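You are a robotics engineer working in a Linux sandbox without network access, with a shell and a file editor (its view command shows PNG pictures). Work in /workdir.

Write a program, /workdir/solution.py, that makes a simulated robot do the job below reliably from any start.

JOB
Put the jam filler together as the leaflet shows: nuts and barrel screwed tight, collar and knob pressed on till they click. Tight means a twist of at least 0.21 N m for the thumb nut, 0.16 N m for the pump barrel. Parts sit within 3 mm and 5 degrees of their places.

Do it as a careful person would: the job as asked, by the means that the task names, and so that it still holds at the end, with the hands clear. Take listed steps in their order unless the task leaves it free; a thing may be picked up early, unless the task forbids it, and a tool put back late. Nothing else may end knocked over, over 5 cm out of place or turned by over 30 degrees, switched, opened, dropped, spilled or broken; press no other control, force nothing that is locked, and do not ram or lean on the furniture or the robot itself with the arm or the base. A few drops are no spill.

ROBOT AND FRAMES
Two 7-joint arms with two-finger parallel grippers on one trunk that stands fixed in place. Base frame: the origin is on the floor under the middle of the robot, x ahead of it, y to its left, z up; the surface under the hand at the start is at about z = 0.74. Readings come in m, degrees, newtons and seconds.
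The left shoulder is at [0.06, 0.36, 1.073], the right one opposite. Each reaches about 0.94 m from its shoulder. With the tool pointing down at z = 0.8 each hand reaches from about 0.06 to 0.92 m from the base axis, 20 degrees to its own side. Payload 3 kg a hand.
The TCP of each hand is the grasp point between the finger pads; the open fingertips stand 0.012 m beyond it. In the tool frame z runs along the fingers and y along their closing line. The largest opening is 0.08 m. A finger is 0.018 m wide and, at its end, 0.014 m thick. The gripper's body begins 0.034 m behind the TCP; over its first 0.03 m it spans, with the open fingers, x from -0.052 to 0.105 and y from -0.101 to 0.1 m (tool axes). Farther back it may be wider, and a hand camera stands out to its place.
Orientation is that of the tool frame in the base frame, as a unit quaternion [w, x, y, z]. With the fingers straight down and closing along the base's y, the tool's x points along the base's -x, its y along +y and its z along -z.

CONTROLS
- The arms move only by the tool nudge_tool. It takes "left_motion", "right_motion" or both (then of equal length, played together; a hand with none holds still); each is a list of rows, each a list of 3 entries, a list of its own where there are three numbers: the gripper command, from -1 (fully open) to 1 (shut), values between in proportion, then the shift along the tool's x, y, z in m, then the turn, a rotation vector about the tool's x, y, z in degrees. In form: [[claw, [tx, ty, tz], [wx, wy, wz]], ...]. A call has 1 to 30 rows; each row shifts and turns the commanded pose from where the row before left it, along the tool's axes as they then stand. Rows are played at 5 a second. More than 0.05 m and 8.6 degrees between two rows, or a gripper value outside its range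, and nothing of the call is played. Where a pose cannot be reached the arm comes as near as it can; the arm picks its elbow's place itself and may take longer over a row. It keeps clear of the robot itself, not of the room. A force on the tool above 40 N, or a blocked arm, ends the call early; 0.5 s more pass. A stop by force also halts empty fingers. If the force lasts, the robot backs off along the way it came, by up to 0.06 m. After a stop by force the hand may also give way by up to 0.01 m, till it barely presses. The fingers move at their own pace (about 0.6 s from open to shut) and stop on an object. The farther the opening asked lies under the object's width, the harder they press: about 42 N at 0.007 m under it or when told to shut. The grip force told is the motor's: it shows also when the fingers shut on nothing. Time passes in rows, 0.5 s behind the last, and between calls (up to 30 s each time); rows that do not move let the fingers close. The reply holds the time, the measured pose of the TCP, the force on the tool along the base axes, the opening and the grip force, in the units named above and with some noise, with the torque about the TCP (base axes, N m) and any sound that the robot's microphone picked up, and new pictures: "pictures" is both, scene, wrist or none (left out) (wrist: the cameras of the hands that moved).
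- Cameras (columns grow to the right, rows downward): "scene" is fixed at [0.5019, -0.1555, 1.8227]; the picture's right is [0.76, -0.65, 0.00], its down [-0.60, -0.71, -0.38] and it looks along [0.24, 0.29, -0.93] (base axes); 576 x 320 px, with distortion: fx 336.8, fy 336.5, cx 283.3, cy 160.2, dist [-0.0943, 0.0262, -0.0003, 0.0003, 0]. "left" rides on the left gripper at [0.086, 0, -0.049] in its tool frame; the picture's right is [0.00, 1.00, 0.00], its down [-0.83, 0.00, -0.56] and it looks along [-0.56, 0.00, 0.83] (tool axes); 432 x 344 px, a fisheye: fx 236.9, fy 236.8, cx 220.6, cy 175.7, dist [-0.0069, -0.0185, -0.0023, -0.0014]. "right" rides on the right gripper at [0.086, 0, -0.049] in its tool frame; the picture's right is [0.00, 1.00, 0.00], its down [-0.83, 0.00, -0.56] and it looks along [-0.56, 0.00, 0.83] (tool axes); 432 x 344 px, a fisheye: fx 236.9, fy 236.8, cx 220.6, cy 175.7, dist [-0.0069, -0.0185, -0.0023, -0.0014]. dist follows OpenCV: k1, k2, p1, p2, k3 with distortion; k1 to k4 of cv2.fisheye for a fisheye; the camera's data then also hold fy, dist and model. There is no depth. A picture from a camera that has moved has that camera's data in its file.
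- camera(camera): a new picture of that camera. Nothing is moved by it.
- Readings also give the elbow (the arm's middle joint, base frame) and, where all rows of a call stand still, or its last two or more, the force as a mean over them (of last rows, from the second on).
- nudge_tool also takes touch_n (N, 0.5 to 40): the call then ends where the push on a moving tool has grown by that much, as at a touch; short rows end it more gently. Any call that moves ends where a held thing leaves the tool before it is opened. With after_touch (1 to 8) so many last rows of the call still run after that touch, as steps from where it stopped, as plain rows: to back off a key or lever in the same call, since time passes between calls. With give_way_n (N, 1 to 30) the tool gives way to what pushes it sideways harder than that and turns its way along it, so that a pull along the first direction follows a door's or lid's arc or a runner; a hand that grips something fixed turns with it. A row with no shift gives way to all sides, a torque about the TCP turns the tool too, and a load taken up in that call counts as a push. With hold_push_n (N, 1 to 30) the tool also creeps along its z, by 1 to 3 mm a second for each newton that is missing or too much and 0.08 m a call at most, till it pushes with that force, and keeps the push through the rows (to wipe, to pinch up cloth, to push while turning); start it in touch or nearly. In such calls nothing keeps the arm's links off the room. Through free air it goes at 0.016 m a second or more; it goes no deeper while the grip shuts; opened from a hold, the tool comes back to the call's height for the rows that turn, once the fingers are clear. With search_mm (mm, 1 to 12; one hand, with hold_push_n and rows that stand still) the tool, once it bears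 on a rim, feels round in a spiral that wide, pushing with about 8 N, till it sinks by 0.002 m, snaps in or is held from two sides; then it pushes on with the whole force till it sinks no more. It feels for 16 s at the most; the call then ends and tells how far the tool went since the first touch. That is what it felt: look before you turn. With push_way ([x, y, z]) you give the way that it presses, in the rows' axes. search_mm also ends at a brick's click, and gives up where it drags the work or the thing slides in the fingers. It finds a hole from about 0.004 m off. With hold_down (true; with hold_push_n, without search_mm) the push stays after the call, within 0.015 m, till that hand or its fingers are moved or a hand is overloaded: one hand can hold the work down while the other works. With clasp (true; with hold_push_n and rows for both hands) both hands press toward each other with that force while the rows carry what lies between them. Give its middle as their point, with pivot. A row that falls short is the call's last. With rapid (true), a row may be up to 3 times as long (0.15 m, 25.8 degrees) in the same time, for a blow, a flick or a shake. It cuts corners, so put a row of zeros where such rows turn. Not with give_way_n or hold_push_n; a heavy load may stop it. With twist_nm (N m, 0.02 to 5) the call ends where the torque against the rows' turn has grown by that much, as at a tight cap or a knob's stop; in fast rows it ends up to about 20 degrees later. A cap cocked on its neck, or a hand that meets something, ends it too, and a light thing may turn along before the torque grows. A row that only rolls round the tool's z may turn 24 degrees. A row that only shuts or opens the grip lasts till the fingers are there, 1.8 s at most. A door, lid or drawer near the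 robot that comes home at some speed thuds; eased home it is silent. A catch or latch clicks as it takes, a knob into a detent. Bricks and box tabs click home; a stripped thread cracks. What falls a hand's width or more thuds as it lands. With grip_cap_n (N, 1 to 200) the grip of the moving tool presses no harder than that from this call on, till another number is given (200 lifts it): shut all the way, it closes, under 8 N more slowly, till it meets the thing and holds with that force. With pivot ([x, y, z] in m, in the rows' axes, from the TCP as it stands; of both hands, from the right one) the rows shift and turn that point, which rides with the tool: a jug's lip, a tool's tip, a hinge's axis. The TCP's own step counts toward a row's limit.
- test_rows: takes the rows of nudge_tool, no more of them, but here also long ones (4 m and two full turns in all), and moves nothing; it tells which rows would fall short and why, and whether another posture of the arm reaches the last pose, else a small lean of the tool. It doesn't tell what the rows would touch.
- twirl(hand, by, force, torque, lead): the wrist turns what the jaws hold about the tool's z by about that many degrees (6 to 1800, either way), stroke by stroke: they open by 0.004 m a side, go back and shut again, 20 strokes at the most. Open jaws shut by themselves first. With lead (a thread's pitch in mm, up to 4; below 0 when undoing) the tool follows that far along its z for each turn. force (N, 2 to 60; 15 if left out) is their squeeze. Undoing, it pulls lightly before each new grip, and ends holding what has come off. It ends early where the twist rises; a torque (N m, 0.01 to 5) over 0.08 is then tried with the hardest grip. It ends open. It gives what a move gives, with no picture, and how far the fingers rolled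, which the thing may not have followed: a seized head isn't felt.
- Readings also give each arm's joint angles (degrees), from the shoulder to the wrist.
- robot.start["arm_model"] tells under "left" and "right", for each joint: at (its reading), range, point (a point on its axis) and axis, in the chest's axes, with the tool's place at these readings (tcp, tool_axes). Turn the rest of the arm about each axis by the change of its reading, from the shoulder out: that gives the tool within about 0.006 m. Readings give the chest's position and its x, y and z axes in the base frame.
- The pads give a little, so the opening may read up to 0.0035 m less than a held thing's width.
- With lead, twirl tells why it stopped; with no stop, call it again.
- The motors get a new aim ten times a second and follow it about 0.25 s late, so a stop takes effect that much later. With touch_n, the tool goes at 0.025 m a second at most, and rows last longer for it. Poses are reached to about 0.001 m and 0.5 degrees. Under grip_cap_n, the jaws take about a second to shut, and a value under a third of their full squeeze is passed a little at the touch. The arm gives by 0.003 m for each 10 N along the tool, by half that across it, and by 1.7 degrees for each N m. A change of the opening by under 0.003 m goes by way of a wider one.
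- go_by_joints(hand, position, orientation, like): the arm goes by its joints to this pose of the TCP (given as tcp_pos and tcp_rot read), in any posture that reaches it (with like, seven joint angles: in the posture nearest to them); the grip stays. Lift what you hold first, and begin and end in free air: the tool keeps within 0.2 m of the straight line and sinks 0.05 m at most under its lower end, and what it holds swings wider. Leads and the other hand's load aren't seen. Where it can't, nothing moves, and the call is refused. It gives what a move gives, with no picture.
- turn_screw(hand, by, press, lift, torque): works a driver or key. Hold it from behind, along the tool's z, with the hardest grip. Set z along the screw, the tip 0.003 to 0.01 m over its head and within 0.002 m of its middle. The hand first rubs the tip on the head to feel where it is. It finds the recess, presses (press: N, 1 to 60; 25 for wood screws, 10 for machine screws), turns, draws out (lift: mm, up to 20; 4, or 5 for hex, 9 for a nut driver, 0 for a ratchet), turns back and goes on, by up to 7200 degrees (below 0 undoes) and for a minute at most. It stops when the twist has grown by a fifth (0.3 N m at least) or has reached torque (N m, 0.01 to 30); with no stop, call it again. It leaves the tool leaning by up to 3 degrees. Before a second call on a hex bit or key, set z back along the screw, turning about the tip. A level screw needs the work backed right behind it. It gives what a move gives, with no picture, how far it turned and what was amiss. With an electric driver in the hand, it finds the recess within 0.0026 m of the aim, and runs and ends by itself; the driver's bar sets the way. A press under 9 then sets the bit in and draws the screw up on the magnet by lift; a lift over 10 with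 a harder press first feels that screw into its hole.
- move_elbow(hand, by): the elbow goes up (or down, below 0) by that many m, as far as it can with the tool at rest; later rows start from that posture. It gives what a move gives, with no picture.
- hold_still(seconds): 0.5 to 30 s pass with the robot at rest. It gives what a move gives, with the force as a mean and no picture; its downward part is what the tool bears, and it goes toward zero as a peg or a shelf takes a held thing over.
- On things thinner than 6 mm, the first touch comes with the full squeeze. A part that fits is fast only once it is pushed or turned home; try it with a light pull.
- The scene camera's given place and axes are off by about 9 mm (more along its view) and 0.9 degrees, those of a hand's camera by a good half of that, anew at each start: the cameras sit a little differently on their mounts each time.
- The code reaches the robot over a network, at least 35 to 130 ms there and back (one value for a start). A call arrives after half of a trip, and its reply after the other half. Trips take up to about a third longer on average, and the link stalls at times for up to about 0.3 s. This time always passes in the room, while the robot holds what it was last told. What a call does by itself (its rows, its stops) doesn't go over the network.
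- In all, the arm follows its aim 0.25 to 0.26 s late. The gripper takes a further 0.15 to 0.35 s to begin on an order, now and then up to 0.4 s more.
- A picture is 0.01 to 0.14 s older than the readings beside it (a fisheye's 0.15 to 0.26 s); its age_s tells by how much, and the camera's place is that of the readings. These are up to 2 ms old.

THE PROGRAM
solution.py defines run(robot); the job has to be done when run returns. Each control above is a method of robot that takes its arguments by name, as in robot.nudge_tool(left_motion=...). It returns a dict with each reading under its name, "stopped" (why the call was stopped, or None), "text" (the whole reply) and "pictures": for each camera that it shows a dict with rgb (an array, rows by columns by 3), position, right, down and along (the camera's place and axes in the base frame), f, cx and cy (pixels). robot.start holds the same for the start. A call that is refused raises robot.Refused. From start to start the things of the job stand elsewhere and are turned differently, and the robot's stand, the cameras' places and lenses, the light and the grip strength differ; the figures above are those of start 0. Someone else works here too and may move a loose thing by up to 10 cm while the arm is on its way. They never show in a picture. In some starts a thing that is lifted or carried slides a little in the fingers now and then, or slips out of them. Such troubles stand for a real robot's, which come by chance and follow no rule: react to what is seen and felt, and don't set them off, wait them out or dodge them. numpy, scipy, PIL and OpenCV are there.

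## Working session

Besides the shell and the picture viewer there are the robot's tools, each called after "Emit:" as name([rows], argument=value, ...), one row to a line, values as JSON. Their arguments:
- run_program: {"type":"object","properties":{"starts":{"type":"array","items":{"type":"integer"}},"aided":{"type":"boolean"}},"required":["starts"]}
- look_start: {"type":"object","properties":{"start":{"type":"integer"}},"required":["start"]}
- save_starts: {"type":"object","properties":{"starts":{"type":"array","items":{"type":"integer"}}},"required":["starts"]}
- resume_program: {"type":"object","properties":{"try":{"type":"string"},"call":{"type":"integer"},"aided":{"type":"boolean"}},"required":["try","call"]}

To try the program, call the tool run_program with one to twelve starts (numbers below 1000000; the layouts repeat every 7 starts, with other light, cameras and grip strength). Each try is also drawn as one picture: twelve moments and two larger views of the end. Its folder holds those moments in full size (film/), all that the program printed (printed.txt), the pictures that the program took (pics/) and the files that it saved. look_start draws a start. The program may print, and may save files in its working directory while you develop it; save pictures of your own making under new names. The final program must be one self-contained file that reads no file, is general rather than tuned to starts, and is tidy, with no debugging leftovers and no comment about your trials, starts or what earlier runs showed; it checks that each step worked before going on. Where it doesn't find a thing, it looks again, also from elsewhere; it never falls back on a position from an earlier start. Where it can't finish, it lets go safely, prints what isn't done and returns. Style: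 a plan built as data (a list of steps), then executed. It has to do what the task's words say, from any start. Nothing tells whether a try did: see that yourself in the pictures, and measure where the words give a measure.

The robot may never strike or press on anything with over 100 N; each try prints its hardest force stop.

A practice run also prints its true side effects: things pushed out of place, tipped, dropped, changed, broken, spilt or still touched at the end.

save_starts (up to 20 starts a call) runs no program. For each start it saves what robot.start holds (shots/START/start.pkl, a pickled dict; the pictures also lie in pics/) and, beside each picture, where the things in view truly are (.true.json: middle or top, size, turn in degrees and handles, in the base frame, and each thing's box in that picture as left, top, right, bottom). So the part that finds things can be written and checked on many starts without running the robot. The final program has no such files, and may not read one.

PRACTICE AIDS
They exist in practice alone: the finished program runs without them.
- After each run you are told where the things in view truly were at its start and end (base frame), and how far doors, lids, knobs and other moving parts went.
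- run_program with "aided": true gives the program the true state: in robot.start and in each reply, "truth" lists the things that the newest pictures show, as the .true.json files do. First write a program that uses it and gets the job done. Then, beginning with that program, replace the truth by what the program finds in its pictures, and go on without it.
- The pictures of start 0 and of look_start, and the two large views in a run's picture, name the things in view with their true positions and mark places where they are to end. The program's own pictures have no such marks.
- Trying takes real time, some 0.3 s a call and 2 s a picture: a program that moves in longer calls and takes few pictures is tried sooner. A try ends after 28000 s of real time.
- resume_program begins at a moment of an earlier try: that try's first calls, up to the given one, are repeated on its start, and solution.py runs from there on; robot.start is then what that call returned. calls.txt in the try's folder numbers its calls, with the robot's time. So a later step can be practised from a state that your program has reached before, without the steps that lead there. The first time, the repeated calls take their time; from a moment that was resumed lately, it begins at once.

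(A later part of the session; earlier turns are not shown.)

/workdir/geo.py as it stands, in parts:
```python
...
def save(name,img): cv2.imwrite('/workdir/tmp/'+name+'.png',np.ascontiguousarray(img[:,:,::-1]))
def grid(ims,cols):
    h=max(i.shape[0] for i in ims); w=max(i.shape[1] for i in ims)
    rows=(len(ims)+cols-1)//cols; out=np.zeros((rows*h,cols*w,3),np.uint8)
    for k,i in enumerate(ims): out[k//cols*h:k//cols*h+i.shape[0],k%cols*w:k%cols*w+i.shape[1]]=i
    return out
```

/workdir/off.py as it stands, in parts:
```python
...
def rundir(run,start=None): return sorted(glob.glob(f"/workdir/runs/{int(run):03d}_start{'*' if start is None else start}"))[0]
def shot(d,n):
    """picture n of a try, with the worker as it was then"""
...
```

```bash
cd /workdir; cat tmp/s3.txt | cut -c1-260; for s in 30 32 36; do echo "--- $s"; ./lg 23 $s | grep -v LOST | head -42 | cut -c1-190; done
```

```text
7 True 93 aside collar [0.627  0.1085 0.74  ] [ 0.595  -0.0363  0.74  ]; aside hopper [ 0.8478 -0.2153  0.746 ] [ 0.618  -0.2863  0.74  ]
8 False 213 aside right nut [0.6188 0.2756 0.74  ] [0.595  0.3381 0.74  ]; aside hopper [ 0.8579 -0.1737  0.746 ] [ 0.658  -0.2719  0.74  ]; stopover piston 0 False -inf; SETBACK piston into the barrel no hand can take the piston to its place
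9 True 267 aside left nut [0.859  0.5051 0.74  ] [0.785 0.589 0.74 ]; aside right nut [0.8226 0.4476 0.74  ] [0.745 0.519 0.74 ]; aside hopper [ 0.8835 -0.1762  0.746 ] [ 0.648 -0.221  0.74 ]; aside hopper [ 0.648 -0.221  0.74 ] [ 0.618 -0.159  0.74 ]
10 True 74 aside right nut [0.7574 0.3114 0.74  ] [0.745  0.3581 0.74  ]; aside left nut [0.8122 0.3754 0.74  ] [0.805  0.3281 0.74  ]; aside lid [0.6806 0.4555 0.74  ] [0.6199 0.5481 0.74  ]; aside hopper [ 0.8051 -0.2083  0.746 ] [ 0.668  -0.3119  0.74  ]
11 True 144 aside collar [0.649  0.0543 0.74  ] [ 0.595  -0.0534  0.74  ]
12 True 145 aside right nut [0.8199 0.3289 0.74  ] [0.765  0.3555 0.74  ]; aside hopper [ 0.8121 -0.2226  0.746 ] [ 0.658  -0.3245  0.74  ]
13 True 195 aside left nut [0.8265 0.5011 0.74  ] [0.745  0.5091 0.74  ]; aside hopper [ 0.8533 -0.2334  0.746 ] [ 0.618  -0.2309  0.74  ]
14 True 102 aside left nut [0.8746 0.3434 0.74  ] [0.745  0.3441 0.74  ]; aside right nut [0.8328 0.41   0.74  ] [0.765  0.4641 0.74  ]; aside hopper [ 0.8706 -0.1921  0.746 ] [ 0.648  -0.2859  0.74  ]
15 True 85 aside right nut [0.6729 0.3171 0.74  ] [0.625  0.3536 0.74  ]; aside collar [0.6584 0.0077 0.74  ] [ 0.685  -0.0164  0.74  ]; aside left nut [0.8245 0.361  0.74  ] [0.725  0.3536 0.74  ]; aside hopper [ 0.7992 -0.2029  0.746 ] [ 0.658  -0.3064  0.74
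16 True 86 aside right nut [0.761  0.3202 0.74  ] [0.755  0.3604 0.74  ]; aside hopper [ 0.8745 -0.2305  0.746 ] [ 0.638  -0.2296  0.74  ]
17 True 127 aside right nut [0.6627 0.3172 0.74  ] [0.595  0.3283 0.74  ]; aside left nut [0.8023 0.4231 0.74  ] [0.755  0.3383 0.74  ]; aside hopper [ 0.832  -0.2334  0.746 ] [ 0.638  -0.3317  0.74  ]
18 True 218 aside right nut [0.6597 0.3257 0.74  ] [0.595  0.3448 0.74  ]; aside collar [0.6337 0.0489 0.74  ] [ 0.605  -0.0252  0.74  ]; aside left nut [0.818  0.4311 0.74  ] [0.735  0.5048 0.74  ]; aside hopper [ 0.8239 -0.1619  0.746 ] [ 0.618  -0.2552  0.7
19 True 235 aside collar [0.6357 0.0955 0.74  ] [ 0.645  -0.0268  0.74  ]; aside left nut [0.8167 0.3341 0.74  ] [0.635  0.3532 0.74  ]; aside hopper [ 0.8303 -0.2185  0.746 ] [ 0.618  -0.3068  0.74  ]
20 True 232 aside cage [0.7838 0.5427 0.74  ] [0.735  0.5675 0.74  ]; aside left nut [0.7731 0.4916 0.74  ] [0.655  0.5575 0.74  ]; aside hopper [ 0.8243 -0.2179  0.746 ] [ 0.698  -0.3225  0.74  ]
21 True 194 aside right nut [0.6626 0.2728 0.74  ] [0.595  0.3276 0.74  ]; aside left nut [0.8085 0.4202 0.74  ] [0.755  0.3376 0.74  ]; aside hopper [ 0.8443 -0.1819  0.746 ] [ 0.618  -0.2524  0.74  ]
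22 True 164 aside collar [0.6498 0.0128 0.74  ] [ 0.665  -0.0184  0.74  ]; aside right nut [0.7806 0.4348 0.74  ] [0.765  0.5716 0.74  ]; aside hopper [ 0.8791 -0.1973  0.746 ] [ 0.648  -0.2284  0.74  ]; aside hopper [ 0.648  -0.2284  0.74  ] [ 0.618  -0.1864 
23 True 128 aside hopper [ 0.8401 -0.1838  0.746 ] [ 0.618  -0.2729  0.74  ]
24 True 144 aside right nut [0.6879 0.3111 0.74  ] [0.615  0.3482 0.74  ]; aside cage [0.8105 0.4735 0.74  ] [0.755  0.5382 0.74  ]; aside hopper [ 0.8501 -0.1987  0.746 ] [ 0.628  -0.2918  0.74  ]
25 True 222 aside collar [0.6259 0.0421 0.74  ] [ 0.655  -0.0371  0.74  ]; aside lid [0.6644 0.4511 0.74  ] [0.6199 0.3629 0.74  ]; aside hopper [ 0.8215 -0.2545  0.746 ] [ 0.678  -0.3571  0.74  ]
26 True 252 aside right nut [0.7233 0.3253 0.74  ] [0.745  0.3514 0.74  ]; aside collar [0.6068 0.0933 0.74  ] [ 0.595  -0.0586  0.74  ]; aside hopper [ 0.8571 -0.2349  0.746 ] [ 0.638  -0.3286  0.74  ]
27 True 185 aside collar [0.6491 0.0178 0.74  ] [ 0.595  -0.0564  0.74  ]; aside left nut [0.7976 0.3805 0.74  ] [0.725  0.3636 0.74  ]; aside hopper [ 0.8051 -0.2359  0.746 ] [ 0.638  -0.3364  0.74  ]
28 True 137 aside right nut [0.8267 0.4589 0.74  ] [0.735  0.5412 0.74  ]; aside lid [0.6768 0.4181 0.74  ] [0.6199 0.5612 0.74  ]; aside cage [0.7856 0.4772 0.74  ] [0.775  0.6112 0.74  ]; aside hopper [ 0.8084 -0.249   0.746 ] [ 0.628  -0.3488  0.74  ]
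29 True 118 aside left nut [0.7775 0.4087 0.74  ] [0.725  0.3613 0.74  ]; aside right nut [0.7939 0.4615 0.74  ] [0.745  0.5713 0.74  ]; aside hopper [ 0.8058 -0.2434  0.746 ] [ 0.678  -0.3487  0.74  ]
30 True 144 aside collar [0.647  0.0445 0.74  ] [ 0.675 -0.022  0.74 ]; aside left nut [0.7974 0.3362 0.74  ] [0.755 0.348 0.74 ]; aside hopper [ 0.87   -0.1716  0.746 ] [ 0.638 -0.212  0.74 ]; aside hopper [ 0.638 -0.212  0.74 ] [ 0.618 -0.14   0.74 ]
--- 30
 0.0 ===== 0 find the parts
 36.5 calibrated left 0.958 [-5.2112 3.726 0.094 ] [-0.4436 0.0869 -0.2344]
 36.5 front 0.548
 36.5 ===== 1 calibrate the right camera
 102.0 calibrated right 0.945 [-1.8454 -2.7807 1.5712] [-0.7929 0.0549 -0.0403]
 102.0 ===== 2 draw the base within reach
 104.6 tow (-82, 25, 66) [-0.1875 0.0312 0. ] [0.6996 0.174 ] -55.263
 104.6 aside right nut [0.6577 0.2954 0.74 ] [0.608 0.3474 0.74 ]
 104.6 choose right nut left 0 45.907 -5 0 0
 134.6 held right nut q 0.83 pic 17 [607.8 346.3 762.5] yaw 90.3 lean [-0.3 -0.6] d [-0.4 -0.5 0.6] err [-0.3 -0.6 -0.2] tyaw -99.0 ttilt 0
 138.6 #66 l 13 {touch_n: 2} [607.9 348.6 753.9] y-0.2 t0.3 F -0.1 0.5 0.8 M 0.04 -0.03 -0.01 w 26.6 36.4 TOUCH13
 141.1 choose base left 1 31.903 -70 20 20
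 151.5 confirm base q 0.75 pic 19 [811.2 154.7 740. ] yaw -108.6 d [ 0.1 -0.2 0. ] err [-0.8 -0.3 1.8] tyaw -109.0 ttilt 0
 170.7 tow (82, 25, 66) [-0.0295 -0.0133 -0. ] [0.6747 0.1674] -67.225
 170.7 choose base left 0 48.634 -46 0 0
 192.6 ===== 3 block onto the studs
 194.1 choose block left 0 49.935 2 0 0
 222.2 choose block left 0 42.372 -92 0 0
 232.0 confirm block q 0.78 pic 29 [839.9 425.3 740. ] yaw -86.8 d [0.1 0. 0. ] err [-0.1 -0.2 -0.1] tyaw -87.0 ttilt 0
 242.0 held block q 0.73 pic 31 [697.7 175.1 849.6] yaw -66.5 lean [ 0.2 -0.3] d [-0.4 0.1 0.3] err [-0.6 -0.6 -0.6] tyaw -66.0 ttilt 0
 242.0 confirm base q 0.24 pic 30 [670. 161.8 740. ] yaw -65.8 d [-4.9 -4.1 0. ] err [-5. -4.2 1.8] tyaw -66.0 ttilt 0
 242.0 SETBACK the base is not where it was
 242.0 ===== 3 block onto the studs
 260.8 confirm collar q 0.36 pic 32 [603.6 33.6 740. ] yaw 60.7 d [-0.3 -0.1 0. ] err [-0.4 -0.4 -0. ] tyaw -82.0 ttilt 0
 260.8 confirm right nut q 0.73 pic 32 [608.9 348.3 740. ] yaw -0.4 d [0.6 0.1 0. ] err [-1.1 0.3 0.3] tyaw -100.0 ttilt 0
 277.0 hidden board 37
 277.0 hidden knob 35
 277.0 hidden left nozzle 35
 277.0 hidden right nozzle 35
 277.0 confirm piston q 0.67 pic 36 [881. -38.1 746. ] yaw -91.0 d [ 0.2 -1.1 0. ] err [-0. -1.1 -0. ] tyaw -91.0 ttilt 0
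 294.7 confirm lid q 0.59 pic 38 [661.7 449.5 740. ] yaw 10.7 d [0. 0.1 0. ] err [-0.3 -0.5 -0.2] tyaw -80.0 ttilt 0
 294.7 confirm left nut q 0.14 pic 38 [761.6 356. 740. ] yaw 74.6 d [1.5 2.6 0. ] err [0.6 2. 0.3] tyaw -88.0 ttilt 0
 294.7 confirm left nut q 0.03 pic 39 [759.7 352.6 740. ] yaw 74.7 d [-0.4 -0.7 0. ] err [-1.3 -1.4 0.3] tyaw -88.0 ttilt 0
 294.7 hidden left nut 40
 312.4 confirm board q 0.28 pic 41 [ 822.4 -127. 740. ] yaw -91.1 d [-1.9 -0.9 0. ] err [-1.6 -1. 0. ] tyaw -91.0 ttilt 0
 312.4 hidden board 42
 312.4 confirm knob q 0.01 pic 41 [ 669.8 -103.3 740. ] yaw 55.4 d [-0.7 -0.3 0. ] err [-1.2 -0.3 0.4] tyaw -75.0 ttilt 0
 312.4 confirm knob q 0.40 pic 42 [ 671.3 -103.1 740. ] yaw 55.0 d [0.7 0. 0. ] err [ 0.3 -0.1 0.4] tyaw -75.0 ttilt 0
 312.4 confirm left nozzle q 0.34 pic 41 [822.9 -40.8 762. ] yaw -46.2 lean [ -1.9 -90. ] d [1.2 0.1 0. ] err [-1.1 0.1 0. ] tyaw -91.0 ttilt 90
 312.4 confirm right nozzle q 0.18 pic 41 [ 828.4 -109.8 762. ] yaw -42.1 lean [ 4.5 -89.9] d [7.9 1.2 0. ] err [ 6.5 -2.1 0. ] tyaw -91.0 ttilt 90
 312.4 confirm right nozzle q 0.13 pic 42 [800.3 -98.5 762. ] yaw -46.5 lean [ -2.4 -90. ] d [-20.2 12.4 0. ] err [-21.7 12.7 0. ] tyaw -91.0 ttilt 90
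 312.4 hidden right nozzle 43
--- 32
 0.0 ===== 0 find the parts
 36.9 calibrated left 0.948 [-0.7704 4.854 -3.9537] [-0.1353 -0.644 0.4858]
 36.9 front 0.55
 36.9 ===== 1 calibrate the right camera
 102.0 calibrated right 0.945 [-5.3024 -1.7765 0.4427] [-0.2307 0.0278 0.1968]
 102.0 ===== 2 draw the base within reach
 104.5 tow (82, 25, 66) [-0.0935 0.005 0. ] [0.7076 0.1838] -90.716
 104.5 choose base left 0 42.959 -74 20 20
 137.8 tow (-82, 25, 66) [-0.0533 -0.0056 0. ] [0.6748 0.1699] -73.463
 137.8 choose base left 0 47.752 -76 0 0
 161.0 ===== 3 block onto the studs
 162.4 choose block left 0 49.729 -9 0 0
 192.3 choose block left 0 42.064 -103 0 0
 211.7 held block q 0.71 pic 27 [699.5 182.5 849.1] yaw -74.7 lean [-0.1 -0.7] d [0.8 0.1 0.2] err [ 0.7 0.1 -0.2] tyaw -74.0 ttilt 0
 211.7 confirm base q 0.05 pic 26 [675.6 174.6 740. ] yaw -75.3 d [ 0.4 -0.1 0. ] err [ 0.6 -0.4 1.8] tyaw -75.0 ttilt 0
 211.7 SETBACK the base is not where it was
 211.7 ===== 3 block onto the studs
 247.6 confirm collar q 0.63 pic 31 [657.5 -37. 740. ] yaw 30.5 d [0.4 0.3 0. ] err [-0.5 1. -0. ] tyaw -110.0 ttilt 0
 247.6 hidden knob 31
 247.6 hidden left nozzle 31
 264.8 confirm lid q 0.77 pic 34 [673.5 455.1 740. ] yaw 7.7 d [-0.2 -0. 0. ] err [ 1.5 0.1 -0.2] tyaw -98.0 ttilt 0
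 264.8 confirm left nut q 0.12 pic 34 [764. 326.4 740. ] yaw 3.9 d [10.1 -9.1 0. ] err [12. -8.6 0.3] tyaw -84.0 ttilt 0
 264.8 confirm left nut q 0.11 pic 35 [751.8 312.8 740. ] yaw 3.8 d [ -2. -22.7 0. ] err [ -0.2 -22.2 0.3] tyaw -84.0 ttilt 0
 264.8 hidden left nut 36
 264.8 confirm right nut q 0.30 pic 34 [643. 317.6 740. ] yaw 1.4 d [ -0.9 -20.2 0. ] err [ 1. -20.4 0.3] tyaw -87.0 ttilt 0
 264.8 confirm right nut q 0.43 pic 35 [655.8 321.7 740. ] yaw 0.8 d [ 11.9 -16.2 0. ] err [ 13.8 -16.3 0.3] tyaw -87.0 ttilt 0
 284.6 confirm board q 0.39 pic 37 [ 835.8 -165.4 740. ] yaw -86.6 d [5.3 0.8 0. ] err [ 3.8 -1.4 0. ] tyaw -87.0 ttilt 0
 284.6 confirm board q 0.08 pic 38 [ 830. -166.7 740. ] yaw -86.7 d [-0.6 -0.5 0. ] err [-2. -2.7 0. ] tyaw -87.0 ttilt 0
 284.6 hidden board 39
 284.6 confirm knob q 0.01 pic 37 [ 646.4 -112.6 740. ] yaw 52.8 d [0.3 0.3 0. ] err [-1.6 1.4 0.4] tyaw -119.0 ttilt 0
 284.6 confirm knob q 0.57 pic 38 [ 649.9 -112.5 740. ] yaw 53.2 d [3.7 0.3 0. ] err [1.9 1.5 0.4] tyaw -119.0 ttilt 0
 284.6 confirm left nozzle q 0.25 pic 37 [826.2 -79.7 762. ] yaw -43.6 lean [ 2.2 -90. ] d [3.6 1.9 0. ] err [0.2 0.2 0. ] tyaw -87.0 ttilt 90
 284.6 confirm left nozzle q 0.31 pic 38 [839.5 -61.7 762. ] yaw -42.5 lean [ 3.9 -89.9] d [16.8 19.9 0. ] err [13.5 17.3 0. ] tyaw -87.0 ttilt 90
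 284.6 confirm right nozzle q 0.32 pic 37 [ 813.7 -155.4 762. ] yaw -40.8 lean [ 6.6 -89.8] d [-13.1 -6.5 0. ] err [-15.2 -7.8 0. ] tyaw -87.0 ttilt 90
 284.6 confirm right nozzle q 0.22 pic 38 [ 808.9 -157. 762. ] yaw -42.8 lean [ 3.4 -89.9] d [-17.9 -8.1 0. ] err [-20.1 -7.7 0. ] tyaw -87.0 ttilt 90
 284.6 hidden right nozzle 39
 284.6 confirm barrel q 0.66 pic 37 [ 885.2 -137.4 746. ] yaw -87.2 d [0.9 1.3 0. ] err [ 0.2 -1.4 0.5] tyaw -87.0 ttilt 0
 284.6 confirm ball q 0.63 pic 37 [ 759. -262.2 750. ] yaw -87.3 d [-18. -18.4 0. ] err [-21. -21.2 0. ] tyaw -87.0 ttilt 0
 294.3 held block q 0.68 pic 41 [703.2 179.3 847.6] yaw -75.7 lean [ 0. -0.2] d [-0.1 0.4 -0.6] err [0.4 1.1 0.4] tyaw -75.0 ttilt 0
 294.3 confirm base q 0.03 pic 40 [674.7 171.3 740. ] yaw -76.0 d [-2.8 -2.9 0. ] err [-0.3 -3.7 1.8] tyaw -75.0 ttilt 0
 294.3 SETBACK the base is not where it was
 294.3 ===== 3 block onto the studs
--- 36
 0.0 ===== 0 find the parts
 38.3 calibrated left 0.955 [ 2.4943 -1.1258 -7.8221] [-0.0237 0.3304 0.059 ]
 38.3 front 0.552
 38.3 ===== 1 calibrate the right camera
 104.3 calibrated right 0.949 [-1.5 3.841 1.6864] [-0.146 -0.2353 -0.9462]
 104.3 ===== 2 draw the base within reach
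 106.9 tow (82, 25, 66) [-0.0853 -0.0052 0. ] [0.6982 0.1796] -82.608
 106.9 choose base left 0 45.324 -68 10 10
 139.6 tow (-82, 25, 66) [-0.0307 -0.0047 -0. ] [0.68 0.1699] -71.338
 139.6 choose base left 0 47.839 -72 0 0
 162.4 ===== 3 block onto the studs
 163.9 choose block left 0 48.249 -25 0 0
 195.4 choose block left 0 41.884 -117 0 0
 195.4 aside cage [0.7749 0.4914 0.74 ] [0.772 0.5959 0.74 ]
 195.4 choose cage left 0 49.922 -2 0 0
 218.3 held cage q 0.86 pic 27 [772.9 595.3 763.8] yaw 15.1 lean [-0.5 0.3] d [-0.2 -0.5 0.5] err [ 0. -0.5 -0. ] tyaw -73.0 ttilt 1
 222.5 #113 l 14 {touch_n: 2} [771.4 594.3 771.7] y15.1 t0.3 F -0.1 0.3 0.7 M -0.01 0.01 0.01 w 27.2 33.1 TOUCH14
 245.9 held block q 0.79 pic 31 [705.1 181.3 849.7] yaw -73.1 lean [-0.1 -0.5] d [0.5 0. 0.2] err [ 0.4 0.7 -0.5] tyaw -73.0 ttilt 0
 245.9 confirm base q 0.36 pic 30 [681.9 173.1 740. ] yaw -73.0 d [ 0.8 -0.1 0. ] err [0.9 1.1 1.8] tyaw -73.0 ttilt 0
 245.9 SETBACK the base is not where it was
 245.9 ===== 3 block onto the studs
 265.8 confirm collar q 0.00 pic 32 [586.6 6.6 740. ] yaw 55.9 d [-0.1 -0.4 0. ] err [ 0.6 0.6 -0. ] tyaw -89.0 ttilt 0
 283.0 hidden board 37
 283.0 hidden left nozzle 35
 283.0 hidden right nozzle 35
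 283.0 hidden piston 35
 301.1 hidden knob 40
 334.1 confirm base q 0.38 pic 41 [681.5 173. 740. ] yaw -73.2 d [-0.4 -0.4 0. ] err [0.5 1. 1.8] tyaw -73.0 ttilt 0
 334.1 confirm base q 0.52 pic 42 [681.8 172.3 740. ] yaw -73.4 d [-0.1 -1.1 0. ] err [0.8 0.3 1.8] tyaw -73.0 ttilt 0
 334.1 hidden board 43
 334.1 hidden left nozzle 41
 334.1 hidden right nozzle 41
 334.1 hidden piston 41
 374.1 confirm board q 0.37 pic 44 [ 798. -125.9 740. ] yaw -87.3 d [-1.5 -1.2 0. ] err [-1. 0.1 0. ] tyaw -87.0 ttilt 0
 374.1 confirm board q 0.31 pic 45 [ 800.9 -125.5 740. ] yaw -86.6 d [ 1.4 -0.9 0. ] err [1.9 0.5 0. ] tyaw -87.0 ttilt 0
 374.1 hidden board 46
 374.1 confirm knob q 0.24 pic 44 [ 641.3 -107.3 740. ] yaw 8.2 d [ 0.8 -21.5 0. ] err [ 1.3 -20.3 0.4] tyaw -95.0 ttilt 0
 374.1 confirm left nozzle q 0.69 pic 44 [792.3 -40. 762. ] yaw -42.0 lean [ 4.7 -89.9] d [-0.7 0.8 0. ] err [-0.6 0.5 0. ] tyaw -87.0 ttilt 90
 374.1 confirm right nozzle q 0.11 pic 44 [ 820.2 -102.3 762. ] yaw -41.7 lean [ 5.1 -89.9] d [25.4 7.6 0. ] err [24.3 8.1 0. ] tyaw -87.0 ttilt 90
 374.1 confirm right nozzle q 0.22 pic 45 [775.7 -95.4 762. ] yaw -40.2 lean [ 7.6 -89.7] d [-19.1 14.5 0. ] err [-20.2 13.7 0. ] tyaw -87.0 ttilt 90
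 374.1 confirm hopper q 0.61 pic 44 [ 840.9 -200.1 746. ] yaw -87.0 d [-1.8 -7.4 0. ] err [-1.1 -6.1 0.1] tyaw -87.0 ttilt 0
 374.1 confirm ball q 0.74 pic 44 [ 762.2 -218.5 750. ] yaw -87.3 d [ 16.1 -16.2 0. ] err [ 15.2 -15.5 0. ] tyaw -87.0 ttilt 0
```

```bash
cd /workdir && python3 - <<'E'
from off import *
ims=[]
for s,ns in ((30,(30,31)),(32,(26,27)),(36,(30,31)),(26,None)):
    if ns is None: continue
    d=rundir(23,s)
    for n in ns:
        p=shot(d,n); ims.append(np.ascontiguousarray(p.raw[::-1,::-1]))
save('a',grid(ims,3))
E
for s in 28 29 35 37; do echo "--- $s"; ./lg 23 $s '3.block' | grep -v 'hidden\|confirm' | head -24 | cut -c1-230; done
```

```text
--- 28
 251.3 ===== 3 block onto the studs
 252.7 choose block left 0 46.397 -21 10 10
 252.7 aside lid [0.6798 0.4395 0.74 ] [0.6329 0.5493 0.74 ]
 252.7 choose lid left 0 49.95 0 0 0
 272.5 SETBACK the lid has slipped out of the fingers
 272.5 ===== 3 block onto the studs
 274.6 DROPPED lid [0.6319 0.5498 0.8081]
 291.3 LOST lid 34 [0.6319 0.5498 0.74 ] [([0.642, 0.543, 0.757], -74.0, 0)]
 317.4 CLOSE lid 37 [0.642 0.5428 0.7566] 0.971
 317.4 LOCATED lid q 0.97 pic 34 [642. 543.1 739.9] yaw 93.9 lean [-0. -0.] d err [-0. 0.1 -0.3] tyaw -74.0 ttilt 0
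 317.4 choose block left 0 39.462 -21 10 10
 354.6 choose block left 0 42.032 -114 0 0
 375.0 held block q 0.76 pic 47 [704.1 179.8 848.6] yaw -65.7 lean [-0.1 -0.1] d [ 0.1 0.2 -0.2] err [-0.2 0.1 -0.6] tyaw -65.0 ttilt 0
 375.0 SETBACK the base is not where it was
 375.0 ===== 3 block onto the studs
 394.6 LOST base 48 [0.6812 0.1682 0.74 ] [([0.681, 0.168, 0.784], -65.0, 0)]
 411.0 LOST base 51 [0.768 0.05 0.74 ] [([0.681, 0.168, 0.784], -65.0, 0)]
 427.9 LOST base 54 [0.768 0.3 0.74 ] [([0.681, 0.168, 0.784], -65.0, 0)]
 433.1 #235 l 16 [686.4 -1.1 910.7] y-5.7 t5.2 F -1.1 0.0 0.0 M 0.1 0.01 0.04 w 0.0 22.0 stopped in row 12 (left hand): the held thing left the tool
 433.1 SETBACK the left hand did not arrive (stopped in row 12 (left hand): the held thing left the tool
 433.1 ===== 3 block onto the studs
 435.2 DROPPED block [ 0.6864 -0.0084 0.9048]
 452.4 LOST base 57 [0.6812 0.1682 0.74 ] [([0.682, 0.168, 0.784], -65.0, 0)]
 473.2 LOST block 60 [ 0.6864 -0.0084 0.74 ] [([0.669, 0.139, 0.785], 42.0, 90)]
--- 29
 159.2 ===== 3 block onto the studs
 160.8 choose block left 0 47.304 -25 0 0
 165.9 SETBACK the block is not where it was
 165.9 ===== 3 block onto the studs
 186.0 LOST block 21 [0.8716 0.479 0.74 ] [([0.896, 0.56, 0.756], -108.0, 0)]
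 218.5 CLOSE block 24 [0.896 0.5597 0.7559] 0.953
 218.5 LOCATED block q 0.95 pic 21 [904.2 557. 739.9] yaw -108.2 lean [-0. 0.] d err [-0.3 -0.2 -0.2] tyaw -108.0 ttilt 0
 218.5 aside cage [0.7751 0.491 0.74 ] [0.718 0.5561 0.74 ]
 218.5 choose cage left 0 49.952 -2 0 0
 254.8 SETBACK the cage has slipped out of the fingers
 254.8 ===== 3 block onto the studs
 257.2 DROPPED cage [0.7185 0.5558 0.8102]
 274.3 LOST cage 30 [0.7185 0.5558 0.74 ] [([0.713, 0.557, 0.758], -56.0, 0)]
 314.4 CLOSE cage 33 [0.7132 0.5576 0.7585] 0.914
 314.4 LOCATED cage q 0.91 pic 30 [713.2 557.8 740.1] yaw 151.0 lean [-0. -0.] d err [0.2 0.8 0.2] tyaw -56.0 ttilt 0
 314.4 choose block left 0 37.384 -30 10 10
 356.5 choose block left 0 41.806 -122 0 0
 375.3 held block q 0.79 pic 43 [700.8 181.9 849.6] yaw -73.6 lean [-0.1 -0.4] d [0.7 0.5 0.4] err [0.1 0.4 0.4] tyaw -74.0 ttilt 0
 375.3 SETBACK the base is not where it was
 375.3 ===== 3 block onto the studs
 395.9 LOST base 44 [0.6761 0.1743 0.74 ] [([0.676, 0.174, 0.784], -73.0, 0)]
 412.6 LOST base 47 [0.768 0.05 0.74 ] [([0.676, 0.174, 0.784], -73.0, 0)]
 429.8 LOST base 50 [0.768 0.3 0.74 ] [([0.676, 0.174, 0.784], -73.0, 0)]
 434.8 #203 l 16 [685.6 22.4 910.5] y-1.0 t6.1 F 0.0 -0.3 0.4 M 0.05 0.02 0.0 w 0.0 30.2 stopped in row 11 (left hand): the held thing left the tool
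--- 35
 373.2 ===== 3 block onto the studs
 375.1 choose block left 0 47.362 -21 10 10
 375.1 aside lid [0.6796 0.4395 0.74 ] [0.6209 0.5415 0.74 ]
 375.1 choose lid left 0 49.952 0 0 0
 398.7 held lid q 0.88 pic 46 [620.8 540.8 762.9] yaw 15.1 lean [ 0. -1.4] d [-0.3 -0.4 0.7] err [-0.6 -0.2 -0.3] tyaw -70.0 ttilt 1
 403.4 #181 l 13 {touch_n: 2} [622.3 541.2 769.9] y15.1 t0.1 F -0.2 -0.3 -0.5 M 0.0 -0.01 -0.02 w 22.1 30.3 TOUCH13
 411.2 SETBACK the block is not where it was
 411.2 ===== 3 block onto the studs
 431.8 LOST block 48 [0.9158 0.4597 0.74 ] [([0.846, 0.412, 0.756], -104.0, 0)]
 468.8 CLOSE block 51 [0.8455 0.4123 0.756 ] 0.961
 468.8 LOCATED block q 0.96 pic 48 [854.5 409.7 739.9] yaw -104.5 lean [ 0. -0.] d err [-0.2 -0.1 -0.2] tyaw -104.0 ttilt 0
 468.8 choose block left 0 49.528 -16 0 0
 520.5 choose block left 0 42.11 -109 0 0
 540.6 held block q 0.63 pic 61 [703.2 180.6 849.7] yaw -66.0 lean [ 0. -0.7] d [ 0.5 0.7 -0.4] err [-0.2 1. -0.5] tyaw -66.0 ttilt 0
 540.6 SETBACK the base is not where it was
 540.6 ===== 3 block onto the studs
 560.7 LOST base 62 [0.6793 0.169 0.74 ] [([0.679, 0.169, 0.784], -66.0, 0)]
 577.9 LOST base 65 [0.766 0.05 0.74 ] [([0.679, 0.169, 0.784], -66.0, 0)]
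 595.5 LOST base 68 [0.766 0.3 0.74 ] [([0.679, 0.169, 0.784], -66.0, 0)]
 613.9 LOST base 71 [ 0.766 -0.2 0.74 ] [([0.679, 0.169, 0.784], -66.0, 0)]
 626.1 held block q 0.81 pic 75 [840.1 406.5 763.1] yaw -105.6 lean [ 0. -0.1] d [-0.3 -0.3 0.2] err [ 0.4 -0.1 -0.1] tyaw -105.0 ttilt 0
 631.7 #287 l 14 {touch_n: 2} [838.8 407.7 762. ] y-105.3 t0.5 F -1.0 0.5 -1.5 M -0.23 0.04 -0.09 w 48.0 30.1 TOUCH14
 640.0 choose block left 0 39.112 -109 0 0
 657.6 #302 l 10 [744.5 245.8 868.8] y-78.2 t0.6 F -0.5 -2.8 1.9 M 0.22 -0.11 -0.02 w 0.0 23.5 stopped in row 8 (left hand): the held thing left the tool
--- 37
 203.6 ===== 3 block onto the studs
 205.3 choose block left 0 49.938 2 0 0
 232.8 choose block left 0 42.381 -91 0 0
 252.8 held block q 0.66 pic 31 [703. 174.6 849.9] yaw -65.8 lean [-0.3 -0.6] d [-0. -0.3 0.2] err [-0.4 -0. -0.3] tyaw -66.0 ttilt 0
 252.8 SETBACK the base is not where it was
 252.8 ===== 3 block onto the studs
 273.7 LOST base 32 [0.6806 0.1655 0.74 ] [([0.68, 0.165, 0.784], -66.0, 0)]
 291.1 LOST base 35 [0.772 0.05 0.74 ] [([0.68, 0.165, 0.784], -66.0, 0)]
 309.3 LOST base 38 [0.772 0.3 0.74 ] [([0.68, 0.165, 0.784], -66.0, 0)]
 328.9 LOST base 41 [ 0.772 -0.2 0.74 ] [([0.68, 0.165, 0.784], -66.0, 0)]
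 349.5 LOST right nut 44 [0.6123 0.3474 0.74 ] [([0.612, 0.347, 0.747], -105.0, 0), ([0.761, 0.354, 0.747], -88.0, 0)]
 395.0 LOST right nut 47 [0.772 0.3 0.74 ] [([0.612, 0.347, 0.747], -105.0, 0), ([0.761, 0.354, 0.747], -88.0, 0)]
 440.1 CLOSE right nut 50 [0.612 0.3474 0.7471] 0.0
 466.4 LOST right nut 53 [0.772 0.55 0.74 ] [([0.612, 0.347, 0.747], -105.0, 0), ([0.761, 0.354, 0.747], -88.0, 0)]
 512.0 CLOSE right nut 56 [0.6126 0.362 0.755 ] 0.0
 539.9 LOST right nut 59 [0.772 0.05 0.74 ] [([0.612, 0.347, 0.747], -105.0, 0), ([0.761, 0.354, 0.747], -88.0, 0)]
 585.5 LOST right nut 62 [ 0.772 -0.2 0.74 ] [([0.612, 0.347, 0.747], -105.0, 0), ([0.761, 0.354, 0.747], -88.0, 0)]
 631.4 CLOSE right nut 65 [ 0.8546 -0.043 0.7689] 0.239
 631.4 SETBACK the right nut is nowhere to be seen
 631.4 ===== 3 block onto the studs
 665.1 LOST base 68 [0.6808 0.1653 0.74 ] [([0.68, 0.165, 0.784], -66.0, 0)]
 682.3 LOST base 71 [0.772 0.05 0.74 ] [([0.68, 0.165, 0.784], -66.0, 0)]
 701.3 LOST base 74 [0.772 0.3 0.74 ] [([0.68, 0.165, 0.784], -66.0, 0)]
 720.7 LOST base 77 [ 0.772 -0.2 0.74 ] [([0.68, 0.165, 0.784], -66.0, 0)]
```

View /workdir/tmp/a.png

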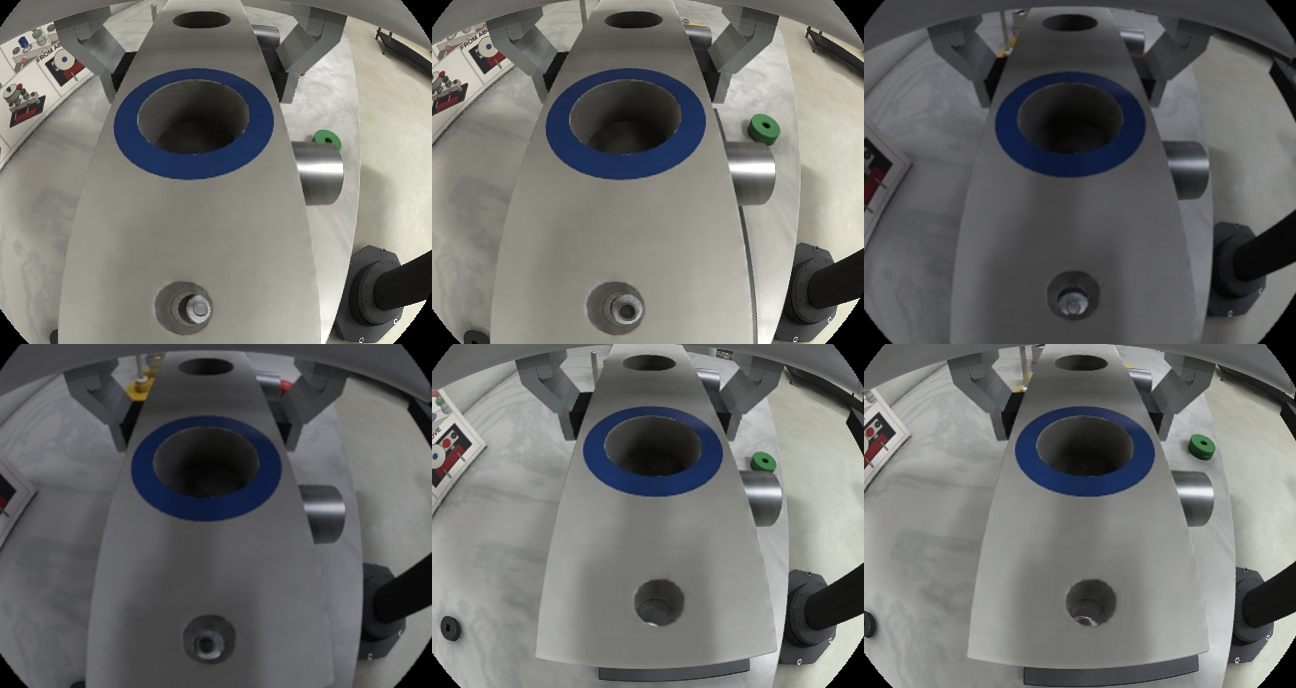

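```bash
cd /workdir && ./lg 23 26 '4.left' | grep -v 'hidden' | sed -n '1,118p' | cut -c1-170
```

```text
 364.0 ===== 4 left thumb nut screwed tight
 367.0 choose left nut left 0 41.652 18 0 0
 393.6 held left nut q 0.95 pic 47 [666. 253.3 851.9] yaw -35.3 lean [ 0.2 -0.6] d [-0. -0.1 0.6] err [-1.1 0.2 0.2] tyaw -112.0 ttilt 0
 401.2 #216 l 12 {touch_n: 4} [664.8 254.5 833.1] y-4.7 t1.0 F -0.6 0.2 -0.8 M 0.01 -0.02 0.02 w 26.6 35.2 TOUCH9
 401.2 felt True [-1.0914 -0.0946 8.6899]
 405.2 sound left nut q 0.87 pic 48 [665.4 253.3 819.5] yaw -64.9 lean [-0.5 -0.4] d [-0. 0.1 -0.3] err [-0.7 -0.6 -0.2] tyaw -111.0 ttilt 0
 405.2 TRUE thumb nut [0.666, 0.254, 0.827] -111.0 0 [0.819, 0.834] [-81.7 0.4 47. ]
 405.2 short [np.float64(8.18)]
 405.2 choose left nut left 0 49.847 5 0 0
 420.6 #231 l 8 {hp: 4} [665.8 255.5 833.6] y-94.9 t0.2 F 0.5 3.2 2.1 M 0.14 0.07 0.02 w 26.5 35.1
 486.1 #232 l twirl {by: 1440, force: 15, torque: 0.28, lead: 1.25} [665.5 254.1 830.3] y124.6 t0.7 F 0.2 -0.8 0.1 M -0.03 0.0 0.02 w 41.8 0.0 fingers rolled: 1040.0 stro
 550.1 #233 l twirl {by: 1440, force: 15, torque: 0.28, lead: 1.25} [665.1 254.3 828.8] y124.1 t0.8 F -0.8 0.4 0.0 M -0.01 0.02 -0.02 w 41.8 0.1 fingers rolled: 900.0 str
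 617.9 #234 l twirl {by: 1440, force: 15, torque: 0.28, lead: 1.25} [664.8 255. 828.6] y-66.7 t1.0 F 0.4 0.3 0.2 M -0.02 -0.01 0.0 w 41.5 0.1 fingers rolled: 365.0 stroke
 621.5 sound left nut q 0.73 pic 51 [664.7 253.7 811.8] yaw -64.9 lean [-0.4 0.1] d [0.1 0. 0.5] err [-0.3 -0.2 0.1] tyaw -138.0 ttilt 0
 621.5 TRUE thumb nut [0.665, 0.254, 0.819] -138.0 0 [0.812, 0.827] [-82.1 -0.5 39. ]
 621.5 short [np.float64(0.47)]
 621.5 ===== 5 right thumb nut screwed tight
 623.4 choose right nut left 0 38.985 0 0 0
 646.9 held right nut q 0.74 pic 55 [734. 104.8 848.3] yaw -19.8 lean [ 0. -0.8] d [-0. -0.1 0.7] err [-0.1 -0.2 -0.3] tyaw -85.0 ttilt 1
 655.1 #258 l 12 {touch_n: 4} [735.2 106.1 832.2] y-19.8 t0.2 F -0.2 -1.2 -0.1 M -0.05 -0.05 0.01 w 27.0 34.7 TOUCH11
 655.1 felt True [-0.142 0.3652 8.3475]
 658.7 sound right nut q 0.97 pic 56 [734.8 105.8 819.9] yaw -64.7 lean [-0.2 -0.6] d [-0. 0. 0.1] err [-0.3 -0.2 0.2] tyaw -86.0 ttilt 0
 658.7 TRUE thumb nut [0.735, 0.106, 0.827] -86.0 0 [0.819, 0.834] [81.6 0.4 47. ]
 658.7 short [np.float64(8.57)]
 658.7 choose right nut left 0 46.973 1 0 0
 674.0 #273 l 8 {hp: 4} [735.5 106.7 832.9] y-110.0 t0.2 F -1.4 0.6 2.9 M -0.01 0.02 -0.03 w 27.3 35.6
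 738.5 #274 l twirl {by: 1440, force: 15, torque: 0.28, lead: 1.25} [735.6 105.8 830.2] y129.9 t0.3 F -0.2 -0.4 0.9 M 0.03 -0.03 0.0 w 42.5 0.0 fingers rolled: 1020.0 str
 801.9 #275 l twirl {by: 1440, force: 15, torque: 0.28, lead: 1.25} [734.8 106.1 828.1] y129.9 t0.6 F -0.9 -0.5 -0.6 M -0.01 -0.02 -0.02 w 42.5 0.1 fingers rolled: 900.0 
 839.5 #276 l twirl {by: 1440, force: 15, torque: 0.28, lead: 1.25} [734.9 105.6 827.9] y-97.0 t0.5 F -0.4 0.3 -0.1 M -0.01 0.02 -0.03 w 42.6 0.1 fingers rolled: 223.0 st
 843.3 sound right nut q 0.85 pic 59 [734.9 105.4 812. ] yaw -64.9 lean [-0.4 0.1] d [0. 0. 0.7] err [-0.1 -0.6 0.4] tyaw -112.0 ttilt 0
 843.3 TRUE thumb nut [0.735, 0.106, 0.819] -112.0 0 [0.812, 0.827] [82. 1.3 39. ]
 843.3 short [np.float64(0.73)]
 843.3 ===== 6 left nozzle into its socket
 845.1 choose left nozzle right 0 38.62 45 20 20
 872.8 held left nozzle q 0.85 pic 63 [622.6 192.7 797.9] yaw -173.9 lean [ 38.4 -81.7] d [-0.7 -0.6 0.2] err [-0. -0.8 -0.3] tyaw -65.0 ttilt 90
 883.8 #304 r 18 {touch_n: 4} [629.7 196.2 798.3] y25.8 t20.4 F 0.6 -0.4 0.3 M -0.02 -0.02 0.0 w 18.1 34.4 TOUCH17
 883.8 felt True [0.5247 0.2245 0.9376]
 887.4 sound left nozzle q 0.90 pic 64 [658.6 209.4 795.3] yaw -154.5 lean [ 39.3 -83.2] d [-0.7 -0.3 -0. ] err [ 0. -0.3 -0.3] tyaw -65.0 ttilt 92
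 887.4 TRUE jam nozzle [0.617, 0.19, 0.794] -65.0 92 [0.783, 0.806] [-44. -70.2 14. ]
 887.4 short [np.float64(0.76)]
 887.4 ===== 7 right nozzle into its socket
 889.3 choose right nozzle right 0 43.852 41 10 10
 911.4 held right nozzle q 0.70 pic 68 [664.7 112.2 796.5] yaw -173.0 lean [ 39.7 -81.2] d [-0.3 -0.3 -0.4] err [ 0.3 -0. -0.8] tyaw -64.0 ttilt 91
 921.2 #330 r 18 {touch_n: 4} [669.2 115.7 799.5] y25.2 t9.8 F 0.4 -0.3 0.0 M 0.03 0.05 0.0 w 17.7 34.7 TOUCH16
 921.2 felt True [ 0.3306 -0.1436 -0.559 ]
 925.4 sound right nozzle q 0.85 pic 69 [696.9 128.3 795.3] yaw -154.6 lean [ 39.9 -83. ] d [-0.6 -0.3 -0. ] err [ 0.5 -0.6 -0.4] tyaw -65.0 ttilt 92
 925.4 TRUE jam nozzle [0.655, 0.109, 0.794] -65.0 92 [0.783, 0.806] [ 45.5 -69.9 14. ]
 925.4 short [np.float64(0.64)]
 925.4 ===== 8 pump barrel screwed tight
 927.2 choose barrel right 0 43.847 -7 30 30
 927.2 aside hopper [ 0.8453 -0.2171 0.746 ] [ 0.689 -0.319 0.74 ]
 927.2 choose hopper right 0 49.774 15 0 0
 948.6 held hopper q 0.94 pic 73 [ 690.2 -320.6 760.5] yaw -104.7 lean [-0.2 -0.1] d [-0.6 -1. -0.1] err [-0.8 -0.4 0.6] tyaw -103.0 ttilt 0
 953.4 #350 r 12 {touch_n: 2} [ 689. -363.4 832.1] y-0.3 t0.1 F -0.6 0.7 -2.0 M -0.09 0.0 0.03 w 2.6 34.3 TOUCH12
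 976.1 held barrel q 0.87 pic 77 [715.2 147.5 831.4] yaw -95.0 lean [ 0.3 -0.3] d [0.9 0.4 0. ] err [ 0.1 -0.6 -0.1] tyaw -93.0 ttilt 0
 985.2 #371 r 14 {touch_n: 4} [713.1 145.9 866.4] y40.7 t29.6 F 2.0 0.0 -0.8 M -0.03 -0.05 0.04 w 26.9 35.1 TOUCH10
 985.2 felt True [-0.4478 0.0962 10.4838]
 989.7 #372 r 5 {hp: 8, search_mm: 3} [713. 145.3 860.9] y40.5 t29.8 F 1.3 -0.1 0.7 M -0.07 0.0 -0.03 w 26.9 35.2 went: [0.0, -0.0001, 0.0] SANK
 989.7 searched [-0.0743 0.0017 4.9956]
 993.3 sound barrel q 0.97 pic 78 [715.4 146.8 798.8] yaw -64.7 lean [ 0.1 -0.3] d [-0. -0. 0.1] err [ 0.2 -0.3 0.3] tyaw -93.0 ttilt 0
 993.3 TRUE pump barrel [0.715, 0.147, 0.836] -93.0 0 [0.799, 0.874] [36.4 0.5 56. ]
 993.3 short [np.float64(5.07)]
 993.3 choose barrel left 0 49.951 -2 0 0
1015.8 #386 l 8 {hp: 4} [715. 147.2 861.2] y-110.2 t0.1 F -0.5 0.1 4.0 M 0.03 0.22 -0.05 w 26.8 35.1
1088.7 #387 l twirl {by: 1440, force: 15, torque: 0.21, lead: 1.5} [714.5 146.5 857.3] y-137.2 t0.4 F 0.6 -0.1 -0.9 M -0.02 -0.04 0.0 w 42.1 0.2 fingers rolled: 972.0 str
1092.3 sound barrel q 0.86 pic 81 [714.9 146.5 794.6] yaw -65.0 lean [-0.4 0.5] d [0. 0. 0.9] err [ 0.2 -0.2 0.1] tyaw -92.0 ttilt 0
1092.3 TRUE pump barrel [0.715, 0.147, 0.832] -92.0 0 [0.794, 0.869] [36.4 0.5 52. ]
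1092.3 short [np.float64(0.90)]
1092.3 ===== 9 piston into the barrel
1094.6 choose piston right 0 39.584 -4 50 50
1119.9 held piston q 0.76 pic 85 [716.1 148.7 889. ] yaw -94.7 lean [ 0.5 -0.2] d [ 1.5 0.7 -0.2] err [ 1. 0.2 -0. ] tyaw -94.0 ttilt 1
1135.3 #413 r 26 {touch_n: 4} [713.3 146.8 894.4] y39.9 t49.4 F -1.5 -1.2 0.4 M -0.07 0.01 0.01 w 7.4 35.0 TOUCH24
1135.3 felt True [-0.5969 1.6039 0.3403]
1139.2 sound piston q 0.96 pic 86 [715.3 146.8 793.8] yaw -64.6 lean [ 0. -0.3] d [-0. 0. 0.1] err [-0.1 -0.3 -0.2] tyaw -95.0 ttilt 0
1139.2 TRUE piston [0.715, 0.147, 0.85] -95.0 0 [0.794, 0.906] [36.4 0.5 70. ]
1139.2 short [np.float64(0.06)]
1139.2 ===== 10 collar pressed onto the barrel
1141.6 choose collar left 0 37.078 3 10 10
1172.3 held collar q 0.90 pic 90 [715.8 147. 924.1] yaw 10.6 lean [-0.2 0.4] d [ 0.1 -0.6 -0.2] err [-0.2 -0.9 0.1] tyaw -64.0 ttilt 1
1186.9 #441 l 6 {touch_n: 4} [714.9 147. 876.7] y-19.8 t9.9 F -3.5 0.8 -0.8 M 0.03 -0.2 0.04 w 35.3 35.2 heard: snap TOUCH3
1186.9 felt True [0.4739 0.128 0.3007]
1190.5 sound collar q 0.95 pic 91 [714.9 146.7 860.9] yaw -64.9 lean [ 0.2 -0.1] d [-0. -0.1 0.2] err [-0.1 -0.4 -0.2] tyaw -65.0 ttilt 0
1190.5 TRUE barrel collar [0.715, 0.147, 0.869] -65.0 0 [0.861, 0.877] [36.4 0.5 89. ]
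1190.5 short [np.float64(0.19)]
1190.5 ===== 11 knob pressed onto the rod
1192.6 choose knob left 0 49.962 -1 0 0
1216.7 held knob q 0.72 pic 95 [714.3 145.7 925.3] yaw 100.1 lean [-0. -0.6] d [ 0.3 -0.6 0.1] err [-0.9 -0.3 -0.3] tyaw -94.0 ttilt 0
1225.5 #463 l 14 {touch_n: 4} [715.1 146.8 920.2] y-19.9 t0.4 F 0.8 0.2 -0.1 M 0.05 -0.08 0.02 w 36.0 34.8 heard: snap TOUCH14
1225.5 felt True [ 0.2156 -0.2054 0.171 ]
1229.7 sound knob q 1.00 pic 96 [714.9 146.6 893.3] yaw -64.9 lean [ 0.3 -1.1] d [-0.1 -0.1 -0.7] err [-0.3 -0.4 -1.3] tyaw -93.0 ttilt 0
1229.7 TRUE pump knob [0.715, 0.147, 0.91] -93.0 0 [0.894, 0.925] [ 36.4 0.5 130. ]
1229.7 short [np.float64(-0.68)]
1229.7 ===== 12 valve cage into the blue ring
1231.6 choose cage left 0 43.626 -4 10 10
1255.2 held cage q 0.88 pic 100 [683.2 212. 833.1] yaw 115.1 lean [0.1 0.3] d [-0. -0.5 0.4] err [ 0.3 -0. 0.2] tyaw -64.0 ttilt 0
1265.1 #488 l 18 {touch_n: 4} [683.6 212.4 827.1] y69.4 t9.8 F 0.6 0.6 -0.1 M -0.01 -0.03 -0.02 w 27.3 34.8 TOUCH17
1265.1 felt True [-0.4623 -0.5034 1.761 ]
1269.0 sound cage q 0.84 pic 101 [684.4 211.6 793.6] yaw -65.0 lean [-0.4 -0.5] d [-0. 0. -0.1] err [ 0.3 -0.3 -0.2] tyaw -65.0 ttilt 0
1269.0 TRUE valve cage [0.684, 0.212, 0.812] -65.0 0 [0.794, 0.831] [-35.6 -0.1 32. ]
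1269.0 short [np.float64(-0.07)]
1269.0 ===== 13 valve ball into the cage
1271.1 choose ball right 0 36.67 -98 30 30
1283.2 confirm ball q 0.76 pic 102 [ 755.6 -185.9 750. ] yaw -111.9 d [ 1.9 -1.3 0. ] err [-0.4 -0.9 0. ] tyaw -112.0 ttilt 0
1299.5 held ball q 0.96 pic 105 [683.4 210.8 853.7] yaw -49.9 lean [-0.1 -0.2] d [-0.3 -0.5 0.1] err [-0.7 -0.2 -0.3] tyaw -51.0 ttilt 1
1306.7 felt [-0.2959 0.4401 30.3572]
1320.2 sound ball q 0.00 pic 106 [684.1 211.9 804.7] yaw -64.7 d [ 0. -0. -29.] err [ 0.1 -0.1 -9.3] tyaw -51.0 ttilt 1
1320.2 short []
1324.0 sound ball q 0.00 pic 107 [684.2 212. 804.7] yaw -64.6 d [ 0. -0. -29.] err [ 0.2 -0. -9.3] tyaw -51.0 ttilt 1
1324.0 short []
1329.6 sound ball q 0.00 pic 108 [684.1 212. 804.7] yaw -64.6 d [ 0. 0. -29.] err [ 0.1 0. -9.3] tyaw -51.0 ttilt 1
1329.6 short []
1329.6 SETBACK the ball is not in its seat
1329.6 ===== 13 valve ball into the cage
1339.0 sound ball q 0.00 pic 109 [684. 212. 833.7] yaw -64.7 d err [-0. 0. 19.7] tyaw -51.0 ttilt 1
1343.8 sound ball q 0.00 pic 110 [684.1 212.1 833.7] yaw -64.7 d err [ 0.1 0.1 19.7] tyaw -51.0 ttilt 1
1349.5 sound ball q 0.00 pic 111 [683.9 212. 833.7] yaw -64.5 d err [-0.1 0. 19.7] tyaw -51.0 ttilt 1
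1364.2 LOST ball 112 [0.6841 0.212 0.74 ] [([0.684, 0.212, 0.823], -51.0, 1)]
1386.0 CLOSE ball 115 [0.6906 0.1101 0.7575] 0.317
```

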